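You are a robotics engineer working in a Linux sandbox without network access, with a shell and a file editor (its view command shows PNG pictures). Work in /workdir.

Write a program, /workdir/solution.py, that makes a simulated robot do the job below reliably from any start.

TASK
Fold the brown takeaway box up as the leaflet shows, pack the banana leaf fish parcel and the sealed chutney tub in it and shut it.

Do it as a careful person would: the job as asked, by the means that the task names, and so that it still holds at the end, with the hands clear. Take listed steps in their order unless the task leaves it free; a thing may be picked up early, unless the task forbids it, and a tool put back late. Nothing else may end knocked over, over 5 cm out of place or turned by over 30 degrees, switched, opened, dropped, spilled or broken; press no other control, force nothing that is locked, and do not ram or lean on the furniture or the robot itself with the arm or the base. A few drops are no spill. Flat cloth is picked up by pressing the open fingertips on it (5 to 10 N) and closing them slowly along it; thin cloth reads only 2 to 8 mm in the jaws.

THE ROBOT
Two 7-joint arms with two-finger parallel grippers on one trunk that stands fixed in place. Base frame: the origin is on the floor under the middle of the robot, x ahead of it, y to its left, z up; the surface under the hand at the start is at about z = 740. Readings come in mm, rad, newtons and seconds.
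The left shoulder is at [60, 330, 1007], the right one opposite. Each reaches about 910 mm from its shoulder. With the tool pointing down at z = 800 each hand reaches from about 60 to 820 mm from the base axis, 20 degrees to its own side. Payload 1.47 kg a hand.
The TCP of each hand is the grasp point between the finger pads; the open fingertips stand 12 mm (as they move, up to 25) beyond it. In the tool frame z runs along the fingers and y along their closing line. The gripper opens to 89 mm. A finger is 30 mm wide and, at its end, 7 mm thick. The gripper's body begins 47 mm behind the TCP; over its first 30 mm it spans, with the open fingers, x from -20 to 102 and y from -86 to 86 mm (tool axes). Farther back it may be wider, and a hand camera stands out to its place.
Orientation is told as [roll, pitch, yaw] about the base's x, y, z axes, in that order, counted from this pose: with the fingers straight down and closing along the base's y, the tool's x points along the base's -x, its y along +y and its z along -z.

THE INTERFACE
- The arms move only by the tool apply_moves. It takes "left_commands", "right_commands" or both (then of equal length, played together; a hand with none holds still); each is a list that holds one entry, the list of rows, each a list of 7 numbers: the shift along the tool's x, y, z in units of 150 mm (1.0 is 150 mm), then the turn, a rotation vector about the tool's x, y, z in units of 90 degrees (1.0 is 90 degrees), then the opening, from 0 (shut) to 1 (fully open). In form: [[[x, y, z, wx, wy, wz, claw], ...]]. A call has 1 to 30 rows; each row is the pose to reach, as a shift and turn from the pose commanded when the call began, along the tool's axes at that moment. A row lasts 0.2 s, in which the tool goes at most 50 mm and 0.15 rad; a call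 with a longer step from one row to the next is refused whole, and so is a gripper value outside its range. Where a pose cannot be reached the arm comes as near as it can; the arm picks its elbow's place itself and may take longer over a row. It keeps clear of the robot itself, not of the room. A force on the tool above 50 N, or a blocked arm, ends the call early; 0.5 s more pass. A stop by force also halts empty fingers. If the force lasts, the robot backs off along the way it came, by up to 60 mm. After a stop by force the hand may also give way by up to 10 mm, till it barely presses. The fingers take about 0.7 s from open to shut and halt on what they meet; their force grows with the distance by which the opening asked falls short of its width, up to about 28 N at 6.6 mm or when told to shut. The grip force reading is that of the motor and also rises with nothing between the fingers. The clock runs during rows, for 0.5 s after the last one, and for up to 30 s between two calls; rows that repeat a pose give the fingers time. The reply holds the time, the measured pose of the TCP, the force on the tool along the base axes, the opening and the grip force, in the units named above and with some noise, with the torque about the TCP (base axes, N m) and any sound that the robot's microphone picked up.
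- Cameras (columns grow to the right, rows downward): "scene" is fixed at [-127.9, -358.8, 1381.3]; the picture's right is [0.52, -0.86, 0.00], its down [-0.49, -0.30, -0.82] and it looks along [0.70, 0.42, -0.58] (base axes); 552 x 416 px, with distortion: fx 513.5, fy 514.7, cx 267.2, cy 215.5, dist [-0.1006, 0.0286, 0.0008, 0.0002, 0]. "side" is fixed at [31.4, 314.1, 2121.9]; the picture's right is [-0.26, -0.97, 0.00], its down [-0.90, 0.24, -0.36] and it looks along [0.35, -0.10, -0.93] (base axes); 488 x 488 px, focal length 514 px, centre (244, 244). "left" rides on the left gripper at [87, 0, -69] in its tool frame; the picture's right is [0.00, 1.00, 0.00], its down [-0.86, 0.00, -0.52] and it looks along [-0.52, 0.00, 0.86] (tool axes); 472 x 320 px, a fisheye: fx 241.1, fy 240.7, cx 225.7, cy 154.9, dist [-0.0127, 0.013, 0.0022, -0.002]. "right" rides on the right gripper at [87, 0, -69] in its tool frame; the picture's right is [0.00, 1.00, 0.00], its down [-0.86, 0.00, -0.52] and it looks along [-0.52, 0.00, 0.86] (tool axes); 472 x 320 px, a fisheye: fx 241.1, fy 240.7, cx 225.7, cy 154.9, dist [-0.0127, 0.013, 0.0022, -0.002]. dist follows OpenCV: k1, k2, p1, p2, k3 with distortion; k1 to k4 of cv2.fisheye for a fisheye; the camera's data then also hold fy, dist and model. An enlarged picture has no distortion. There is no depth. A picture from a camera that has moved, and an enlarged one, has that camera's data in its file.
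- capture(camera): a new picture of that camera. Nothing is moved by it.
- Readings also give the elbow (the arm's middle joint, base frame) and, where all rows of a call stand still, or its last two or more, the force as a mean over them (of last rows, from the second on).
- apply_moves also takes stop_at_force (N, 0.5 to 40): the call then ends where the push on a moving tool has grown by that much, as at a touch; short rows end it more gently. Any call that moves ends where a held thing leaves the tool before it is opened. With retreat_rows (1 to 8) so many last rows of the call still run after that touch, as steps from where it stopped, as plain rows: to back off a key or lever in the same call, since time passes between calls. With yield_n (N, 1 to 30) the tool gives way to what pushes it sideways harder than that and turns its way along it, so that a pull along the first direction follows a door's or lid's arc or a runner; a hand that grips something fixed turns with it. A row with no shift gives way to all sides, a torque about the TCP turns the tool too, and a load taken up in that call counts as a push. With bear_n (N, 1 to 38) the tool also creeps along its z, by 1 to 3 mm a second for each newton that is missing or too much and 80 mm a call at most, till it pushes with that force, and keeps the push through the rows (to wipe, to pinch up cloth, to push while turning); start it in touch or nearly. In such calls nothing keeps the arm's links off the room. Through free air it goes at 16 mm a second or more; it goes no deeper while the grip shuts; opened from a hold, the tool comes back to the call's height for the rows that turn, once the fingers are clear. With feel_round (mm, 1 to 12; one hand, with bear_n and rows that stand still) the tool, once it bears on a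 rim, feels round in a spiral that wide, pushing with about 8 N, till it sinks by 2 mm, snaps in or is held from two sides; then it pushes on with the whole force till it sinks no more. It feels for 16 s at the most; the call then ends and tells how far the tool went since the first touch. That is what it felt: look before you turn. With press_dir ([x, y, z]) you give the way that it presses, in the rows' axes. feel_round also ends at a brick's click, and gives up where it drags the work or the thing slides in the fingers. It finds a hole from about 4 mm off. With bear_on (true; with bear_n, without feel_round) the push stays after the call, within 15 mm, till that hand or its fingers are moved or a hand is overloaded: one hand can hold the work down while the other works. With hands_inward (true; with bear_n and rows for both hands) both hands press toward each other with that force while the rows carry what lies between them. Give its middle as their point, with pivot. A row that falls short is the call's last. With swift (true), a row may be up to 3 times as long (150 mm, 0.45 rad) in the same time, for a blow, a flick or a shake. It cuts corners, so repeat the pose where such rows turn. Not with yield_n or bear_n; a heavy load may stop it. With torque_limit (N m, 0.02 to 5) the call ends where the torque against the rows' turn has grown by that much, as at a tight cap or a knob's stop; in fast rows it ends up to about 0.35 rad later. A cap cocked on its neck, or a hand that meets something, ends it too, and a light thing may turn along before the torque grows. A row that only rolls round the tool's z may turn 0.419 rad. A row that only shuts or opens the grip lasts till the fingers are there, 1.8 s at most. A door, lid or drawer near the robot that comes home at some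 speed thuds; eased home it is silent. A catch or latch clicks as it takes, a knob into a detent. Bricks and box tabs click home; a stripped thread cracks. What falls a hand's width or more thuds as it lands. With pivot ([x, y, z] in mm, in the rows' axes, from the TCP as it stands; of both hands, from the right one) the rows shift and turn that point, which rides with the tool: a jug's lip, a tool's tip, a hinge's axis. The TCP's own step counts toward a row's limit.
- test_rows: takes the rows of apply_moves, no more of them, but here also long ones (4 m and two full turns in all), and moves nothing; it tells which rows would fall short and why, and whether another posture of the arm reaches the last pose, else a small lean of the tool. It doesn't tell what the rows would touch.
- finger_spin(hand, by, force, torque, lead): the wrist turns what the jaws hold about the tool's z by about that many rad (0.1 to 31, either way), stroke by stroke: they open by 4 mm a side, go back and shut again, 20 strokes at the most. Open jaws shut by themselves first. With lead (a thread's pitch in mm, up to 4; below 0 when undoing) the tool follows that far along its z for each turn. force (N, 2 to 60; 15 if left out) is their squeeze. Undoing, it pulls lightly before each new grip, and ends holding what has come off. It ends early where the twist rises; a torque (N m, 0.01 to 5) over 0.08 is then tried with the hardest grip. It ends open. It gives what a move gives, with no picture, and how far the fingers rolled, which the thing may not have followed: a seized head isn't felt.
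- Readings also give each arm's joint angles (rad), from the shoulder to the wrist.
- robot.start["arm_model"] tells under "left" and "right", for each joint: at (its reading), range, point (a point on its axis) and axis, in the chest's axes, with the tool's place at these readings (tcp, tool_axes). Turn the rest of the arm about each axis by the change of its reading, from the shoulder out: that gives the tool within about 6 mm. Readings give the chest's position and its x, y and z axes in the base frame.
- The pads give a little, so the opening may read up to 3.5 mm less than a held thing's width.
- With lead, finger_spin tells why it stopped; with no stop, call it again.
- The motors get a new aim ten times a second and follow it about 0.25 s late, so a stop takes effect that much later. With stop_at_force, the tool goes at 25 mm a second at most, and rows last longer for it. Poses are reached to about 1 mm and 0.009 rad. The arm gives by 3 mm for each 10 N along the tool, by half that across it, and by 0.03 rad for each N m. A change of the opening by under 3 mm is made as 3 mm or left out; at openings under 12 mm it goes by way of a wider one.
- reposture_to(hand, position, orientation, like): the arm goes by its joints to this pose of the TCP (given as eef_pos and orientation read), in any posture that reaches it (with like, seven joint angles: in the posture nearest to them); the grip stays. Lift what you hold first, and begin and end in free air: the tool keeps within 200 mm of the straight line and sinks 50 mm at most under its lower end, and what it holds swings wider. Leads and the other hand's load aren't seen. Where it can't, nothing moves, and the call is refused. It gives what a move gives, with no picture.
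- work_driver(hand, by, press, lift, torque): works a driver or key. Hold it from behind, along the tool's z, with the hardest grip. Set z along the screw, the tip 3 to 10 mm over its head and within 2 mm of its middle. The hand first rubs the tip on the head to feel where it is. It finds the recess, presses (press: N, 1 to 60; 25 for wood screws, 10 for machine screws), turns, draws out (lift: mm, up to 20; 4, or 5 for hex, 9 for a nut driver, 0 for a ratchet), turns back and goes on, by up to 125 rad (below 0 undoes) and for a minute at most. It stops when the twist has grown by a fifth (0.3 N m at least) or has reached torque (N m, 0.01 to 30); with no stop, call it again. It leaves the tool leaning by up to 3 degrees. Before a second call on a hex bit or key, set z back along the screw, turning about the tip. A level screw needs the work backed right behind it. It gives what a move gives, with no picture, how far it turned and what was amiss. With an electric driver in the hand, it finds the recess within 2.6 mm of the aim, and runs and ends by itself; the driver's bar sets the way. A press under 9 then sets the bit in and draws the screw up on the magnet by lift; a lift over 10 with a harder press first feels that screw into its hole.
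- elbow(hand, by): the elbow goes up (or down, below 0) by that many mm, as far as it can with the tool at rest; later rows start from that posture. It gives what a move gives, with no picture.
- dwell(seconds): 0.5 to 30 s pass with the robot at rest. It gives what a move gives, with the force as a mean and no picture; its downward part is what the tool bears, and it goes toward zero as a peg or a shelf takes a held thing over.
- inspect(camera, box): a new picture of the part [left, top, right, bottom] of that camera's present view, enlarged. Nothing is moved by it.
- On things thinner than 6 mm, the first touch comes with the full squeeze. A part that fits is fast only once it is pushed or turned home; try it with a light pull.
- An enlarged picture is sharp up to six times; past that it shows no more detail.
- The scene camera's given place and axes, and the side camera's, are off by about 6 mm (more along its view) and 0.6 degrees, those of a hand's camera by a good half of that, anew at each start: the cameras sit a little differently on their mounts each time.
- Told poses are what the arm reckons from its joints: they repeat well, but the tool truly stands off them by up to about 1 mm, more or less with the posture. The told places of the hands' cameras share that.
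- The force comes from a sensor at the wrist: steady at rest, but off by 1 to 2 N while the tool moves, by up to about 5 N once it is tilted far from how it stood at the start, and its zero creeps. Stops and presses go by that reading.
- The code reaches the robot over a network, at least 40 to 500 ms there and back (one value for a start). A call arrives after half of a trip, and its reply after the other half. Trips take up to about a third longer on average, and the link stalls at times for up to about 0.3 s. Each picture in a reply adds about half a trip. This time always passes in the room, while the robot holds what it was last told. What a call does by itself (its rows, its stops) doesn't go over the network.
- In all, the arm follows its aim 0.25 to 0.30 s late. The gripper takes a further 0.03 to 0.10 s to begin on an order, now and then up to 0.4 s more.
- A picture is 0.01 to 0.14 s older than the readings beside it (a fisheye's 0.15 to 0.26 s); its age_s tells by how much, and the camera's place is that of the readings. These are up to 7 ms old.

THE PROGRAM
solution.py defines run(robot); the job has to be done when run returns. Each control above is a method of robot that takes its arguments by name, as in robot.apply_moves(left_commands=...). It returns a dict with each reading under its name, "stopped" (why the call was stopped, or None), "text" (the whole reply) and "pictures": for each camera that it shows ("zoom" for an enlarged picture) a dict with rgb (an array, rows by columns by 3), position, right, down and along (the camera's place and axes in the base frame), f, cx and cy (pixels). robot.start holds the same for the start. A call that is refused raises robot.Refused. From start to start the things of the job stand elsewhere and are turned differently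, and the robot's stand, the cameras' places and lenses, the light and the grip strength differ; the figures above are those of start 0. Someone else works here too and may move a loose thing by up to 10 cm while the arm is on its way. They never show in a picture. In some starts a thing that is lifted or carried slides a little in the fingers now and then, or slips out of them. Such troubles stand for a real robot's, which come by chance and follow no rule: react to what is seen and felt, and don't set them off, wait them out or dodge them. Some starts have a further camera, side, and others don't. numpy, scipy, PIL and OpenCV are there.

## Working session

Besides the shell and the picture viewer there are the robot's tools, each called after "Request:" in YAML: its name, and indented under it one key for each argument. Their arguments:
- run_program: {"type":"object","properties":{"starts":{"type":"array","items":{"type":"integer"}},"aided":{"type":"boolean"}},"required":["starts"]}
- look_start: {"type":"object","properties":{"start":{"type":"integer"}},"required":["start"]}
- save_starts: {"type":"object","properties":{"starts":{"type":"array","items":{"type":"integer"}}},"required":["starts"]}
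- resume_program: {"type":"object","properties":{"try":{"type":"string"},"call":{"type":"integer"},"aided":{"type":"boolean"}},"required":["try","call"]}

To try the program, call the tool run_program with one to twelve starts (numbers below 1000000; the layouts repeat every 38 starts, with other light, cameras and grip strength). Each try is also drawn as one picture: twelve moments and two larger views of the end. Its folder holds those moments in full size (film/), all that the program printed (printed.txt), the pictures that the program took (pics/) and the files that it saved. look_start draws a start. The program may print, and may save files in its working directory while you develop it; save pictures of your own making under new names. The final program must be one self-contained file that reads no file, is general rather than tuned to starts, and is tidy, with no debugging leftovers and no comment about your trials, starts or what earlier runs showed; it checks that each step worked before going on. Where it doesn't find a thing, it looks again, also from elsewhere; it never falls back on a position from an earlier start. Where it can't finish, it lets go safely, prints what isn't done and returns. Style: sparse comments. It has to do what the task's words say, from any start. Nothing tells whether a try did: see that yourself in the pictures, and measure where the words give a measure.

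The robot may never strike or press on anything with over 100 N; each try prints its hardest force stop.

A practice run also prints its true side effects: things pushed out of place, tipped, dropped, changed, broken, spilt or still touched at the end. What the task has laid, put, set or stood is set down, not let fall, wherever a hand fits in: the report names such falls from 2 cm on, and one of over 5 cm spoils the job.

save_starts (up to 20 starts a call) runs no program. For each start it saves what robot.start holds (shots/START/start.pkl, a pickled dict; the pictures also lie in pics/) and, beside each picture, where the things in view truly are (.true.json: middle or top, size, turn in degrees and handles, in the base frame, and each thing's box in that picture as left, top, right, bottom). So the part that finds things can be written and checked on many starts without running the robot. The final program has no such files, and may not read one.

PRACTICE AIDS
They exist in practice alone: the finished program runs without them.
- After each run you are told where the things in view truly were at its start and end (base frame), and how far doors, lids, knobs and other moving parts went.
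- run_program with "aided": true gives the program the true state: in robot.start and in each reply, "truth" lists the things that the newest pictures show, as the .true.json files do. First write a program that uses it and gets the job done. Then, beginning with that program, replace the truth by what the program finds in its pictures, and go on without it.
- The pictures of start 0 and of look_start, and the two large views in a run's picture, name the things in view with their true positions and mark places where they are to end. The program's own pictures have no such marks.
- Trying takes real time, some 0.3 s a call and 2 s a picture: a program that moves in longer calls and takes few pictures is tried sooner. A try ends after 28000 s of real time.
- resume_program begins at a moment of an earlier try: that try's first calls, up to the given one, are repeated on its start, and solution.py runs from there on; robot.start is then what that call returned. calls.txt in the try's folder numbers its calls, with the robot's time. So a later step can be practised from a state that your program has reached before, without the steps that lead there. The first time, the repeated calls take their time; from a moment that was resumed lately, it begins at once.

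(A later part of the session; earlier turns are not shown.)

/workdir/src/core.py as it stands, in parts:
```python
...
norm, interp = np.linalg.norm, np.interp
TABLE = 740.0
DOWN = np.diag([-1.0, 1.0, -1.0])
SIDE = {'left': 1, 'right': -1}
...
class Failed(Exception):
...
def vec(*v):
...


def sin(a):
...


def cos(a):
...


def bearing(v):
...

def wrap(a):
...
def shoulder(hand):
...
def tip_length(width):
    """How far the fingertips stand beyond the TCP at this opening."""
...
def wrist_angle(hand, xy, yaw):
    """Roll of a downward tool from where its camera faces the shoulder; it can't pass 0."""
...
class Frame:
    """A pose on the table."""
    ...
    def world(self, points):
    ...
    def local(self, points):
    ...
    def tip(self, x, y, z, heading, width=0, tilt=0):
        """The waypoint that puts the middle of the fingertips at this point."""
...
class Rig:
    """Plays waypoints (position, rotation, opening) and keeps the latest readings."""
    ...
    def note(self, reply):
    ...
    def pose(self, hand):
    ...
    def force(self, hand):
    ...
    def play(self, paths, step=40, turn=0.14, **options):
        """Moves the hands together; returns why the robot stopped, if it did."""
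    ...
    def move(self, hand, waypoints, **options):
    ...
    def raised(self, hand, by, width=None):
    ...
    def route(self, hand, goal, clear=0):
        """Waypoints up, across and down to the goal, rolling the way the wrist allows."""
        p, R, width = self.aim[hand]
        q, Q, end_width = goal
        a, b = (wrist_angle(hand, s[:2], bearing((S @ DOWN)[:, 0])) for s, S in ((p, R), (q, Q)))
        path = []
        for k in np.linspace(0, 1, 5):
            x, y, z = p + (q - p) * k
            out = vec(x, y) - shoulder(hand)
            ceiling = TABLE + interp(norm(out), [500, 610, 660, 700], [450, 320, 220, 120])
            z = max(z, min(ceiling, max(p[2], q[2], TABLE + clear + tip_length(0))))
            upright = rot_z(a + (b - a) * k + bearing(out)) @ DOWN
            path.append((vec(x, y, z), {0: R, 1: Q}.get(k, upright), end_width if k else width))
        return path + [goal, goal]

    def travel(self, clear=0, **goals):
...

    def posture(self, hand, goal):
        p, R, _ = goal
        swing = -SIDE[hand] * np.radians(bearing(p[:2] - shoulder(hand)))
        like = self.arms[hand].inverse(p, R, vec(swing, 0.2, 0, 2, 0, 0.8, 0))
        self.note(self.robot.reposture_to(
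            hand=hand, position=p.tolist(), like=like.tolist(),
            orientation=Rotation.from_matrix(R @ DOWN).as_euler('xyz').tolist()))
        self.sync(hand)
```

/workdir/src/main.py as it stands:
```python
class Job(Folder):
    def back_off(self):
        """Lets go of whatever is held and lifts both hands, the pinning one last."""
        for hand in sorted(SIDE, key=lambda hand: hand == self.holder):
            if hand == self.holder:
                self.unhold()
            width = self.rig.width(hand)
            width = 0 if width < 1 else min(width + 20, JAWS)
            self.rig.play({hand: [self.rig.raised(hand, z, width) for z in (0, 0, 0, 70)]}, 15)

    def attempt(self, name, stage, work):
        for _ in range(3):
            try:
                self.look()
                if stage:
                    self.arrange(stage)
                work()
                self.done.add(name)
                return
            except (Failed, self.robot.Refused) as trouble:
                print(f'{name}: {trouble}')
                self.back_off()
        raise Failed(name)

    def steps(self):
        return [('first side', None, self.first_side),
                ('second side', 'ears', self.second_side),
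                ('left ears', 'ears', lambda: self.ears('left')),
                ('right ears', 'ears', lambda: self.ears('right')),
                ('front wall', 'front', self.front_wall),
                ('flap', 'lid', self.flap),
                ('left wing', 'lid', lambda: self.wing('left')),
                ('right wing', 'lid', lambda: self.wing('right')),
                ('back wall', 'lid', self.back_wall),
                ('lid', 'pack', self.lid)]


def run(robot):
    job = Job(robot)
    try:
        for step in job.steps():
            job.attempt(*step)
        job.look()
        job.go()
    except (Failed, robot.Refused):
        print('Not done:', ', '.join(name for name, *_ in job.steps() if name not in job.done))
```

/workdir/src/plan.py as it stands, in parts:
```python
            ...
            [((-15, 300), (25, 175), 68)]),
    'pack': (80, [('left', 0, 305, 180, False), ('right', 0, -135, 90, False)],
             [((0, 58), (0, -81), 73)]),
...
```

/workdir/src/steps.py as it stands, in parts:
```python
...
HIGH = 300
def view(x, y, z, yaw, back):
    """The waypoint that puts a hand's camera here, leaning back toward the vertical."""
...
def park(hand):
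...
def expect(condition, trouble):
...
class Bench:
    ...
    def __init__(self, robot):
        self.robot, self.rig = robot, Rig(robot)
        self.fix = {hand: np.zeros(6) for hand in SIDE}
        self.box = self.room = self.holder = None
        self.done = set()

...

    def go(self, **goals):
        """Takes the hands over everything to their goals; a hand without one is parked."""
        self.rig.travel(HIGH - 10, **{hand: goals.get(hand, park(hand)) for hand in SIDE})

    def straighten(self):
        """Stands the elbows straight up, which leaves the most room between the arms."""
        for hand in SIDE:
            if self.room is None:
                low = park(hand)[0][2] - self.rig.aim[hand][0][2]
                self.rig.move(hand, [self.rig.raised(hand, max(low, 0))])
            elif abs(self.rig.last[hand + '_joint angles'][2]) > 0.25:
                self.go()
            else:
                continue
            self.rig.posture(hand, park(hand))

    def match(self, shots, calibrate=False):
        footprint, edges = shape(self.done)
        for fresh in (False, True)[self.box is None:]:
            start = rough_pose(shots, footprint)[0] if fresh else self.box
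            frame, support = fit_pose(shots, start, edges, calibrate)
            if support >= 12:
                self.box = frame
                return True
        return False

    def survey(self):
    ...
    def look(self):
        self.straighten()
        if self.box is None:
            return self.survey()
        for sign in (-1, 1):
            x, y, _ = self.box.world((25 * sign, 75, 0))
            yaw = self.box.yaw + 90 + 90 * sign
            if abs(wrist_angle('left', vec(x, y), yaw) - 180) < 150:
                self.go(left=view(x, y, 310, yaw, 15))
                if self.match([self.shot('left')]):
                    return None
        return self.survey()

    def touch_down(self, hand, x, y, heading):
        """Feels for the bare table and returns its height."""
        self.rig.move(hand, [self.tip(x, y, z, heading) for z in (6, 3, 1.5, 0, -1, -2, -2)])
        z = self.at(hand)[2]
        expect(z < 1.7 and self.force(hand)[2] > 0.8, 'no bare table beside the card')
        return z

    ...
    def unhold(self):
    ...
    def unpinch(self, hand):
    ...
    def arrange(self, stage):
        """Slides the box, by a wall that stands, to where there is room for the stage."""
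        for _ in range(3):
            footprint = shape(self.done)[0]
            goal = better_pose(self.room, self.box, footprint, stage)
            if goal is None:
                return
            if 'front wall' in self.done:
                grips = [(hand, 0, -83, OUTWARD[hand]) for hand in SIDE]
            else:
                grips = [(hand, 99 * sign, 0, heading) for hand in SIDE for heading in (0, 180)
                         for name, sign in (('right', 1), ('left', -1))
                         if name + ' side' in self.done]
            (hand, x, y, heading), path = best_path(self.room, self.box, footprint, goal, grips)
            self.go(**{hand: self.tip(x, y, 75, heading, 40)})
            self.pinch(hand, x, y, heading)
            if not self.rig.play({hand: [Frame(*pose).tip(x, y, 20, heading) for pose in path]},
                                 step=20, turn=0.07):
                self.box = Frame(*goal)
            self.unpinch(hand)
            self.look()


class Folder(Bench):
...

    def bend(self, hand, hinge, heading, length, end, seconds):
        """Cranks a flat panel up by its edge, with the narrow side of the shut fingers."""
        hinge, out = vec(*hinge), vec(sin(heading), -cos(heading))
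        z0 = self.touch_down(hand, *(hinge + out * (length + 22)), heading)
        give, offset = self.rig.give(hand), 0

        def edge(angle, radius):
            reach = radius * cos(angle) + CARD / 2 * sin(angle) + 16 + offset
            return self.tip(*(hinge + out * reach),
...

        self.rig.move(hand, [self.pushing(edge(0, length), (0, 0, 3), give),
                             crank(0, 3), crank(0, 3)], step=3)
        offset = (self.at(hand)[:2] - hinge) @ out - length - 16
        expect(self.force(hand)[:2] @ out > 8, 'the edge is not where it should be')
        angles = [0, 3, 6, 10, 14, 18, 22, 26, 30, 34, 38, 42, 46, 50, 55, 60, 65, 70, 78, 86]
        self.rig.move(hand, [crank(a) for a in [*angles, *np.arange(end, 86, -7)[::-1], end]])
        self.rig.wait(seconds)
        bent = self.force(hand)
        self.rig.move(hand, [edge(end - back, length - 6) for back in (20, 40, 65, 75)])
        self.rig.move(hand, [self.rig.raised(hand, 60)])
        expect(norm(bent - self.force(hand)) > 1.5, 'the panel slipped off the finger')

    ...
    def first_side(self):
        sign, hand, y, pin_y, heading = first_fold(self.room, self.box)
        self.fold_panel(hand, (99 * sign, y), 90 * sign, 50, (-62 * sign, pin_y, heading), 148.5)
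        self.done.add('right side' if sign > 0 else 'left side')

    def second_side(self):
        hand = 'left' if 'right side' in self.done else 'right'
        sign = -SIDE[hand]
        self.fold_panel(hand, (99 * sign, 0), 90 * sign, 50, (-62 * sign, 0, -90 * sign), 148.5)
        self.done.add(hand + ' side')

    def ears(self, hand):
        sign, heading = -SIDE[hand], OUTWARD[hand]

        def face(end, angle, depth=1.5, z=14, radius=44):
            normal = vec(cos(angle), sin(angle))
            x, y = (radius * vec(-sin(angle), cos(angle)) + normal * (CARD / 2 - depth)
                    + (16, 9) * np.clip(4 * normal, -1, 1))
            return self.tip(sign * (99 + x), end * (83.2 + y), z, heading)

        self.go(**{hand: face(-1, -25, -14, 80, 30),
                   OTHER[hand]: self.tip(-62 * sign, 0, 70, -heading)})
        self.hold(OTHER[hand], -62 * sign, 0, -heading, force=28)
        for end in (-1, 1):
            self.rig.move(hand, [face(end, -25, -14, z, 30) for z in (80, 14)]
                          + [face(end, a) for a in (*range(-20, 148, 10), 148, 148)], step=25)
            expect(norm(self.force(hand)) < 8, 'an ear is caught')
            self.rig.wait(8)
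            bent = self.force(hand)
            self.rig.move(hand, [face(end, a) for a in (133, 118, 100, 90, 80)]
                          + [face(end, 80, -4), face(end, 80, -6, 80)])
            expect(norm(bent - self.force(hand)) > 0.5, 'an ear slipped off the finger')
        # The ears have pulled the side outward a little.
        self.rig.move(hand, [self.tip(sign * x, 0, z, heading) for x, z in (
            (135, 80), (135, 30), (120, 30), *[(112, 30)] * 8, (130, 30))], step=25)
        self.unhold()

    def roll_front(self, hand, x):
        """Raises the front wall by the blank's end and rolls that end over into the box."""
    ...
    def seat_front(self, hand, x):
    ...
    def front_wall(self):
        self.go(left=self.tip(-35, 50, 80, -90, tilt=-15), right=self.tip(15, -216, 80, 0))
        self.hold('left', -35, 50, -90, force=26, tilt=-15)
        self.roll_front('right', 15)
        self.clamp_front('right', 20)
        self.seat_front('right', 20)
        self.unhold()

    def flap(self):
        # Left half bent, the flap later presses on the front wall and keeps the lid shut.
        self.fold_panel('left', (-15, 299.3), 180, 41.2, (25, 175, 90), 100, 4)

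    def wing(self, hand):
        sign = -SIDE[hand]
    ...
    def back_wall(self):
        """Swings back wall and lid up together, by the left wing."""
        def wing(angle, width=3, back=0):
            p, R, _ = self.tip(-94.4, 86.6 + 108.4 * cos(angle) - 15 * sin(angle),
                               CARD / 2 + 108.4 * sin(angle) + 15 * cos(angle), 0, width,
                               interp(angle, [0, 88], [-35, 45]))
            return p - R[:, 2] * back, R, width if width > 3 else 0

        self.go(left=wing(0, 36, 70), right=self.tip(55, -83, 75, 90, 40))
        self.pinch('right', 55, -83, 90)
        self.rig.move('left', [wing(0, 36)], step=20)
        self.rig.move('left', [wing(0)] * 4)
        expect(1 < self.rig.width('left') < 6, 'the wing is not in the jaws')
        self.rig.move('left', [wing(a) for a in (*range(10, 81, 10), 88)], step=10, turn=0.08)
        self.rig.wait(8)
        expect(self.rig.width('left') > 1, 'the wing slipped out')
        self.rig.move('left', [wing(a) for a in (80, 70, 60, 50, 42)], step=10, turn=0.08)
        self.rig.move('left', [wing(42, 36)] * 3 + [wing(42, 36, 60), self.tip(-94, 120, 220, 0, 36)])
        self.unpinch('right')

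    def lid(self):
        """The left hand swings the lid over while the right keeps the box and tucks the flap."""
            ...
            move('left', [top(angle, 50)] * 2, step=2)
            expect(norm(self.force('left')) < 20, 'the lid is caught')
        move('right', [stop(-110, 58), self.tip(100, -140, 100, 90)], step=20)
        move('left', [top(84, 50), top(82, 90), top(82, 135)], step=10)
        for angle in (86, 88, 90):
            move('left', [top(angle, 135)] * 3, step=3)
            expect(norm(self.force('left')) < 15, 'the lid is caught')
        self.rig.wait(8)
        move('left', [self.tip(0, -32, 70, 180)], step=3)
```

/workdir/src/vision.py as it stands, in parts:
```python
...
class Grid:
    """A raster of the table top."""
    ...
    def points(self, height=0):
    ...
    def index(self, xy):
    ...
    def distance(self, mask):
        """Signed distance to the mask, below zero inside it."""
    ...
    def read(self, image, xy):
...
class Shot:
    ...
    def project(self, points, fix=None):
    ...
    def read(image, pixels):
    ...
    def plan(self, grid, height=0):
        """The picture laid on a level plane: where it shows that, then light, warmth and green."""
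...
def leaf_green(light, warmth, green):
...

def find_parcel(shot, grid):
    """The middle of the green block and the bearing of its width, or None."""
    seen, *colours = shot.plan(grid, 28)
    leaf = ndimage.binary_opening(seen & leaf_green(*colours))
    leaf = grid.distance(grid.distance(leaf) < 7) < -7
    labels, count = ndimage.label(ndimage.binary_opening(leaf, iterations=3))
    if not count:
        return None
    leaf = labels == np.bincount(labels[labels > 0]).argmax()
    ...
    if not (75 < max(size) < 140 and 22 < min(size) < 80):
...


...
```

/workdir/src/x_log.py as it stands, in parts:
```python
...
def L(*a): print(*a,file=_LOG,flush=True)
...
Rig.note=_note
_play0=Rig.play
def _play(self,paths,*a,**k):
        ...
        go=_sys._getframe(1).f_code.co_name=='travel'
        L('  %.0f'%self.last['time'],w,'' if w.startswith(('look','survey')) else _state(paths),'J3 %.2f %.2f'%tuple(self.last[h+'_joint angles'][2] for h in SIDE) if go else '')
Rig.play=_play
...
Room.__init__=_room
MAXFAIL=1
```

```bash
cd /workdir/src
python3 - <<'E'
s=open('core.py').read()
s=s.replace('''            out = vec(x, y) - shoulder(hand)
            ceiling = TABLE + interp(norm(out), [500, 610, 660, 700], [450, 320, 220, 120])
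''','''            out = vec(x, y) - shoulder(hand)
            wrist = norm(out - 250 * {0: R, 1: Q}.get(k, DOWN)[:2, 2])
            ceiling = TABLE + interp(wrist, [500, 610, 660, 700], [450, 320, 220, 120])
''')
s=s.replace('''    def posture(self, hand, goal):''','''    def lift_elbow(self, hand):
        """Stands the elbow up over the line to the hand, which leaves most room between the arms."""
        x, y = self.aim[hand][0][:2] - shoulder(hand)
        if abs((self.last[hand + '_elbow'][:2] - shoulder(hand)) @ (-y, x)) > 40 * np.hypot(x, y):
            self.note(self.robot.elbow(hand=hand, by=200))

    def posture(self, hand, goal):''')
open('core.py','w').write(s)

s=open('vision.py').read()
a=s.index("def find_parcel")
s=s[:a]+'''def find_parcel(shots, grid):
    """A frame on the green block with X along its width, or None."""
    for shot in shots:
        seen, *colours = shot.plan(grid, 28)
        leaf = ndimage.binary_opening(seen & leaf_green(*colours))
        leaf = grid.distance(grid.distance(leaf) < 7) < -7
        labels, count = ndimage.label(ndimage.binary_opening(leaf, iterations=3))
        if not count:
            continue
        leaf = labels == np.bincount(labels[labels > 0]).argmax()
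        centre, size, angle = cv2.minAreaRect(np.float32(np.c_[grid.x[leaf], grid.y[leaf]]))
        if not (80 < max(size) < 140 and 30 < min(size) < 80):
            continue
        angle += 90 * (size[0] > size[1])
        # Seen aslant, the sides and their mirror image widen the block toward the camera.
        centre = vec(*centre)
        for way, extra in ((angle, min(size) - 52), (angle + 90, max(size) - 100)):
            way = vec(cos(way), sin(way))
            slant = np.clip((centre - shot.position[:2]) @ way / 50, -1, 1)
            centre += way * slant * max(extra, 0) / 2
        return Frame(*centre, angle)
    return None


def roundness(shot, grid):
    """How much each spot looks like the middle of the tub's plain, pale, round lid."""
    seen, light, warmth, _ = shot.plan(grid, 35)
    gx, gy = (ndimage.gaussian_filter(light, 1, order=o) / grid.cell for o in ((1, 0), (0, 1)))
    power = gx ** 2 + gy ** 2 + 0.008 ** 2
    patch = Grid(grid.cell, (-32, 33), (-32, 33))
    radius = np.hypot(patch.x, patch.y) + 1e-6
    nx, ny = patch.x / radius, patch.y / radius
    ring, disc = np.exp(-((radius - 25.5) / 2) ** 2), radius < 17

    def mean(image, weight, factor=1):
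        return cv2.filter2D(np.float32(image), -1, np.float32(weight * factor / weight.sum()))

    score = (mean(seen * gx * gx / power, ring, nx * nx - ny * ny / 2)
             + mean(seen * gy * gy / power, ring, ny * ny - nx * nx / 2)
             + mean(seen * gx * gy / power, ring, 3 * nx * ny))
    plain = seen & (power < 0.018 ** 2) & (warmth < 0.22) & (light > -1.1)
    return score * mean(plain, disc) ** 2


def find_tub(shots, grid):
    """A frame on the tub, or None. With several pictures, the best two have to agree."""
    scores = [roundness(shot, grid) for shot in shots]
    if len(scores) > 1:
        scores = np.sort([ndimage.maximum_filter(score, 5) for score in scores], axis=0)[-2:]
    score = ndimage.gaussian_filter(np.mean(scores, axis=0), 0.5)
    i = np.unravel_index(score.argmax(), score.shape)
    return Frame(grid.x[i], grid.y[i], 0) if score[i] > 0.45 else None


'''
open('vision.py','w').write(s)

s=open('plan.py').read()
s=s.replace("('right', 0, -135, 90, False)],","('right', 0, -135, 90, False),\n                  ('right', 125, 200, 90, True)],")
open('plan.py','w').write(s)

s=open('steps.py').read()
a=s.index("    def go("); b=s.index("    def match(")
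s=s[:a]+'''    def go(self, **goals):
        """Takes the hands over everything to their goals; a hand without one is parked."""
        self.rig.travel(HIGH - 10, **{hand: goals.get(hand, park(hand)) for hand in SIDE})
        for hand in goals:
            if self.rig.aim[hand][0][2] < TABLE + 240:
                self.rig.lift_elbow(hand)

    def get_ready(self):
        for hand in SIDE:
            low = park(hand)[0][2] - self.rig.aim[hand][0][2]
            self.rig.move(hand, [self.rig.raised(hand, max(low, 0))])
            self.rig.posture(hand, park(hand))

'''+s[b:]
s=s.replace('''        self.straighten()
        if self.box is None:
            return self.survey()
''','''        if self.box is None:
            self.get_ready()
            return self.survey()
''')
s=s.replace('''                self.box = frame
                return True''','''                self.box, self.shots = frame, shots
                return True''')
s=s.replace("self.box = self.room = self.holder = None","self.box = self.room = self.shots = self.holder = self.load = None")
s=s.replace('''    def touch_down(''','''    def card_at(self, points):
        """Whether the last look shows card at most of these box points."""
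        card = seen = 0
        for shot in self.shots:
            pixels = shot.project(self.box.world(points))
            clear = shot.read(shot.clear, pixels) > 0.99
            seen += clear.sum()
            card += (clear & (shot.read(shot.warmth, pixels) > 0.2)
                     & (shot.read(shot.light, pixels) > -0.9)).sum()
        return card > 0.5 * seen

    def touch_down(''')
s=s.replace("148.5","151")
s=s.replace('''            bent = self.force(hand)
            self.rig.move(hand, [face(end, a) for a in (133''','''            self.rig.move(hand, [face(end, a) for a in (133''').replace('''            expect(norm(bent - self.force(hand)) > 0.5, 'an ear slipped off the finger')
''','')
s=s.replace('''        self.done.add('right side' if sign > 0 else 'left side')
''','''        self.confirm('right side' if sign > 0 else 'left side', (sign * 143, 0, 0))
''').replace('''        self.done.add(hand + ' side')
''','''        self.confirm(hand + ' side', (sign * 143, 0, 0))
''')
s=s.replace('''(130, 30))], step=25)
        self.unhold()
''','''(130, 30))], step=25)
        self.unhold()
        self.confirm(hand + ' ears', (sign * 104, -120, 35), (sign * 104, 120, 35))
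''')
s=s.replace('''        self.seat_front('right', 20)
        self.unhold()
''','''        self.seat_front('right', 20)
        self.unhold()
        self.confirm('front wall', (0, -150, 0))
''')
s=s.replace('''(25, 175, 90), 100, 4)
''','''(25, 175, 90), 100, 4)
        self.confirm('flap')
''').replace('''                        155)
''','''                        155)
        self.confirm(hand + ' wing', (sign * 130, 232, 0))
''').replace('''        self.unpinch('right')
''','''        self.unpinch('right')
        self.confirm('back wall')
''').replace('''        move('left', [self.tip(0, -32, 70, 180)], step=3)
''','''        move('left', [self.tip(0, -32, 70, 180)], step=3)
        self.confirm('lid', (0, 150, 0), (0, -125, 0))
''')
s=s.replace('''    def bend(self''','''    def confirm(self, fold, *vacated):
        """Counts the fold as done if a look finds no card at the spots that it should vacate."""
        self.done.add(fold)
        self.look()
        if any(self.card_at(np.outer(range(-10, 11, 4), (0, 1, 0)) + spot) for spot in vacated):
            self.done.remove(fold)
            raise Failed('the fold has not stayed')

    def bend(self''')
open('steps.py','w').write(s)

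s=open('main.py').read()
s='''SEARCH = [(300, -200, 380, 0, 0), (480, -460, 380, 90, 0), (690, -220, 350, 180, 0)]

# How each thing is found, the fingertips' height on it, the opening that holds it gently,
# and its place in the box: X and the headings that suit.
THINGS = {'parcel': (find_parcel, 9, 45, -36, (0, 180)), 'tub': (find_tub, 16, 46, 45, (90,))}


def around(point, reach):
    return Grid(2, *((v - reach, v + reach) for v in point[:2]))


class Job(Folder):
    def wrist(self, waypoint):
        return wrist_angle('right', waypoint[0][:2], bearing((waypoint[1] @ DOWN)[:, 0]))

    def grasp(self, name, frame, z, width):
        """The waypoint over a thing, with the camera away from the box and the wrist free."""
        def merit(waypoint):
            outward = waypoint[1][:, 0] @ self.box.R[:, 0]
            return outward - max(0, abs(self.wrist(waypoint) - 180) - 155)

        if name == 'tub':
            frame = Frame(*frame.pose[:2], self.box.yaw + 90)
        return *max((frame.tip(0, 0, z, heading, 52) for heading in (0, 180)), key=merit)[:2], width

    def pick(self, name):
        find, z, grip = THINGS[name][:3]
        shots = []
        for spot in SEARCH:
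            self.go(right=view(*spot))
            shots.append(self.shot('right'))
        frame = find(shots, Grid(2, (self.room.edge + 15, 850), (-620, 320)))
        expect(frame, 'it is not to be seen')
        for _ in range(3):
            self.rig.travel(right=self.grasp(name, frame, 75, 80))
            before, frame = frame, find([self.shot('right')], around(frame.origin, 150))
            expect(frame, 'it is no longer there')
            if norm(frame.origin - before.origin) < 15:
                break
        self.rig.travel(right=self.grasp(name, frame, 45, 80))
        self.rig.move('right', [self.grasp(name, frame, z, 80)] * 2, step=3, stop_at_force=5)
        self.rig.move('right', [self.rig.raised('right', 0, w) for w in (60, 56, 56, *[grip] * 4)])
        self.load = name
        self.rig.move('right', [self.rig.raised('right', dz)
                                for dz in (2, 6, 13, 23, 35, 47, 57, 64, 68)])
        expect(self.rig.last['right_grip_force'] > 3, 'it is not in the jaws')

    def set_down(self):
        """Lowers the load till it rests, then lets go."""
        p, R, width = self.rig.aim['right']
        for z, step in ((30, 4), (4, 1.25)):
            goal = vec(*p[:2], min(p[2], TABLE + z + tip_length(52))), R, width
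            if self.rig.play({'right': [goal]}, step, stop_at_force=3.5):
                break
        self.load = None
        self.rig.move('right', [self.rig.raised('right', z, 66) for z in (0, 0, 0, 10, 80)], step=20)

    def packed(self, name):
        frame = THINGS[name][0](self.shots, around(self.box.origin, 130))
        return frame and (np.abs(self.box.local(frame.origin)[:2]) < (66, 35)).all()

    def pack(self, name):
        _, z, grip, x, headings = THINGS[name]
        self.pick(name)
        now = self.wrist(self.rig.aim['right'])
        heading = min(headings, key=lambda h: abs(self.wrist(self.tip(x, 5, 0, h)) - now))
        beside, over = ((*self.tip(*spot, z + 68, heading, 52)[:2], grip)
                        for spot in ((170, -10), (x, 5)))
        self.rig.move('right', self.rig.route('right', beside)[1:5] + [over] * 2, step=18, turn=0.1)
        expect(self.rig.last['right_grip_force'] > 3, 'it slipped out')
        self.set_down()
        self.look()
        expect(self.packed(name), 'it is not in its place')
        self.done.add(name)

'''+s[s.index("    def back_off"):]
s=s.replace('''        for hand in sorted(SIDE''','''        if self.load and self.rig.last['right_grip_force'] > 3:
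            self.set_down()
        self.load = None
        for hand in sorted(SIDE''')
s=s.replace('''        for _ in range(3):
            try:
                self.look()
''','''        for again in range(3):
            try:
                if again or self.box is None:
                    self.look()
''').replace('''                work()
                self.done.add(name)
                return
''','''                return work()
''')
s=s.replace("""                ('lid', 'pack'""","""                ('parcel', 'pack', lambda: self.pack('parcel')),
                ('tub', 'pack', lambda: self.pack('tub')),
                ('lid', 'pack'""").replace("        job.look()\n","")
open('main.py','w').write(s)

s=open('x_log.py').read()
s=s.replace("""'J3 %.2f %.2f'%tuple(self.last[h+'_joint angles'][2] for h in SIDE) if go""","""_el(self) if go""")
s=s.replace("_play0=Rig.play","""def _el(r):
    o=[]
    for h in SIDE:
        d=r.aim[h][0][:2]-shoulder(h); d/=norm(d); q=r.last[h+'_joint angles']
        o.append('%.0f(%.1f,%.1f)'%((r.last[h+'_elbow'][:2]-shoulder(h))@vec(-d[1],d[0])*SIDE[h],q[2],q[6]))
    return 'el '+' '.join(o)
_le0=Rig.lift_elbow
def _le(self,h):
    t=self.last['time']; _le0(self,h)
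    if self.last['time']>t: L('  %.0f'%self.last['time'],'elbow',h,_el(self),self.pose(h)[0]-self.aim[h][0])
Rig.lift_elbow=_le
def _wrapfind(name,key):
    f0,*rest=THINGS[name]
    def f(shots,grid):
        r=f0(shots,grid); t=next((s['T'][key] for s in _SHOTS[::-1] if key in s['T']),None)
        L('  find',name,'#%d'%(len(_SHOTS)-1),len(shots),r and r.pose,'err',t and r and (r.pose[:2]-t['centre'][:2],round(float(wrap(2*(r.yaw-t['yaw']))/2))),t and t['centre'])
        if HELP and t and (not r or norm(r.pose[:2]-t['centre'][:2])>15): L('  HELPED'); return Frame(*t['centre'][:2],t['yaw'])
        return r
    THINGS[name]=(f,*rest)
_wrapfind('parcel','banana leaf fish parcel'); _wrapfind('tub','sealed chutney tub')
HELP=True
_play0=Rig.play""").replace("MAXFAIL=1","MAXFAIL=2")
open('x_log.py','w').write(s)
E
cat > mk.sh <<'E'
#!/bin/bash
cd /workdir/src; ./build.sh core.py vision.py room.py plan.py steps.py main.py "$@"; cd /tmp; python3 -c "exec(open('/workdir/solution.py').read())"
E
cat > lg.sh <<'E'
#!/bin/bash
# lg.sh RUN_DIR [from-pattern] [to-pattern]
sed -n "/${2:-==}/,/${3:-ZZZ}/p" /workdir/runs/$1/log.txt | cut -c1-400 | sed 's/<[a-z_]*:[0-9]*//; s/  */ /g; s/\[ /[/g; s/ w0.0 g[0-9]*//g; s/\. / /g; s/\.\]/]/g'
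E
chmod +x mk.sh lg.sh; ./mk.sh x_log.py; python3 /tmp/p.py | sed 's/.*| l\[/l[/; s/ [01].s$//' | paste - - | cut -c1-200
```

```text
l[340  80 -82]r0,90 o62/47 h63 | p[400  60 -82]r0,90 o88/60 h63 1.1s	l[330  70 -90]r0,90 o65/39 h45 | p[350  60 -86]r0,90 o44/30 h45 0.9s
l[350  80 -86]r0,90 o20/16 h63 | p[400  60 -82]r0,90 o119/119 h63 1.0s	l[310  80 -90]r0,90 o106/86 h32 | p[350  30 -90]r0,90 o86/80 h32 1.0s
l[330  70 -90]r0,90 o68/44 h45 | p[350  60 -86]r0,90 o44/33 h45 0.9s	l[350  80 -86]r0,90 o34/21 h63 | p[400  60 -82]r0,90 o46/30 h63 1.0s
l[330  70 -90]r0,90 o34/34 h45 | p[360  20 -90]r0,90 o93/93 h45 1.1s	l[380 130 -78]r0,90 o22/21 h91 0.8s
l[330  70 -90]r0,90 o46/36 h45 | p[350  60 -86]r0,90 o36/29 h45 1.0s	l[370 110 -82]r0,90 o27/20 h78 | p[390  80 -82]r0,90 o90/58 h78 1.0s
l[300   0 -86]r0,90 o28/20 h22 | p[350  20 -90]r0,90 o41/41 h22 1.0s	l[360 100 -82]r0,90 o42/31 h76 1.0s
l[350  90 -86]r0,90 o52/31 h62 | p[410  80 -78]r0,90 o92/92 h62 0.9s	l[370 110 -82]r0,90 o19/15 h78 1.0s
l[350  90 -86]r0,90 o42/41 h62 | p[400  60 -82]r0,90 o63/35 h62 1.0s	l[350  80 -86]r0,90 o18/18 h63 | p[400  60 -82]r0,90 o119/99 h63 1.0s
l[370 110 -82]r0,90 o25/19 h78 1.0s	l[380  30 -74]r0,90 o36/23 h105 | p[440  10 -66]r0,90 o71/37 h105 1.0s
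l[360 120 -82]r0,90 o18/18 h73 1.0s	l[350  90 -86]r0,90 o44/21 h62 1.0s
l[350  90 -86]r0,90 o27/21 h62 0.9s	l[360 120 -82]r0,90 o23/18 h73 | p[400 100 -78]r0,90 o37/19 h73 1.0s
l[290 130 -82]r0,90 o17/17 h13 | p[350 130 -78]r0,90 o25/18 h13 0.9s	l[330  70 -90]r0,90 o24/24 h45 | p[350  30 -90]r0,90 o79/79 h45 1.0s
l[330 120 -82]r0,90 o24/19 h53 | p[350 120 -78]r0,90 o22/22 h53 1.0s	l[300  30 -90]r0,90 o20/20 h22 | p[350  20 -90]r0,90 o76/70 h22 0.9s
l[310  80 -90]r0,90 o82/58 h32 | p[350  30 -90]r0,90 o82/32 h32 1.0s	l[350  80 -86]r0,90 o22/15 h63 | p[400  60 -82]r0,90 o74/45 h63 1.0s
l[310  80 -90]r0,90 o20/20 h32 | p[350  70 -86]r0,90 o26/18 h32 0.9s	l[360  80 -82]r0,90 o23/21 h80 | p[410  80 -78]r0,90 o39/37 h80 1.0s
l[380 130 -78]r0,90 o23/21 h78 1.0s	l[330  70 -90]r0,90 o91/60 h45 | p[350  30 -90]r0,90 o60/20 h45 0.8s
l[350  80 -86]r0,90 o40/32 h63 | p[410  80 -78]r0,90 o48/40 h63 1.1s	l[370 110 -82]r0,90 o26/20 h78 1.0s
l[350  90 -86]r0,90 o20/19 h62 | p[390  80 -82]r0,90 o30/23 h62 0.9s	l[350  90 -86]r0,90 o19/18 h62 | p[400  70 -82]r0,90 o39/21 h62 1.0s
l[290   0 -82]r0,90 o32/32 h13 | p[350  20 -90]r0,90 o50/49 h13 0.9s	l[360 100 -82]r0,90 o26/26 h76 0.8s
```

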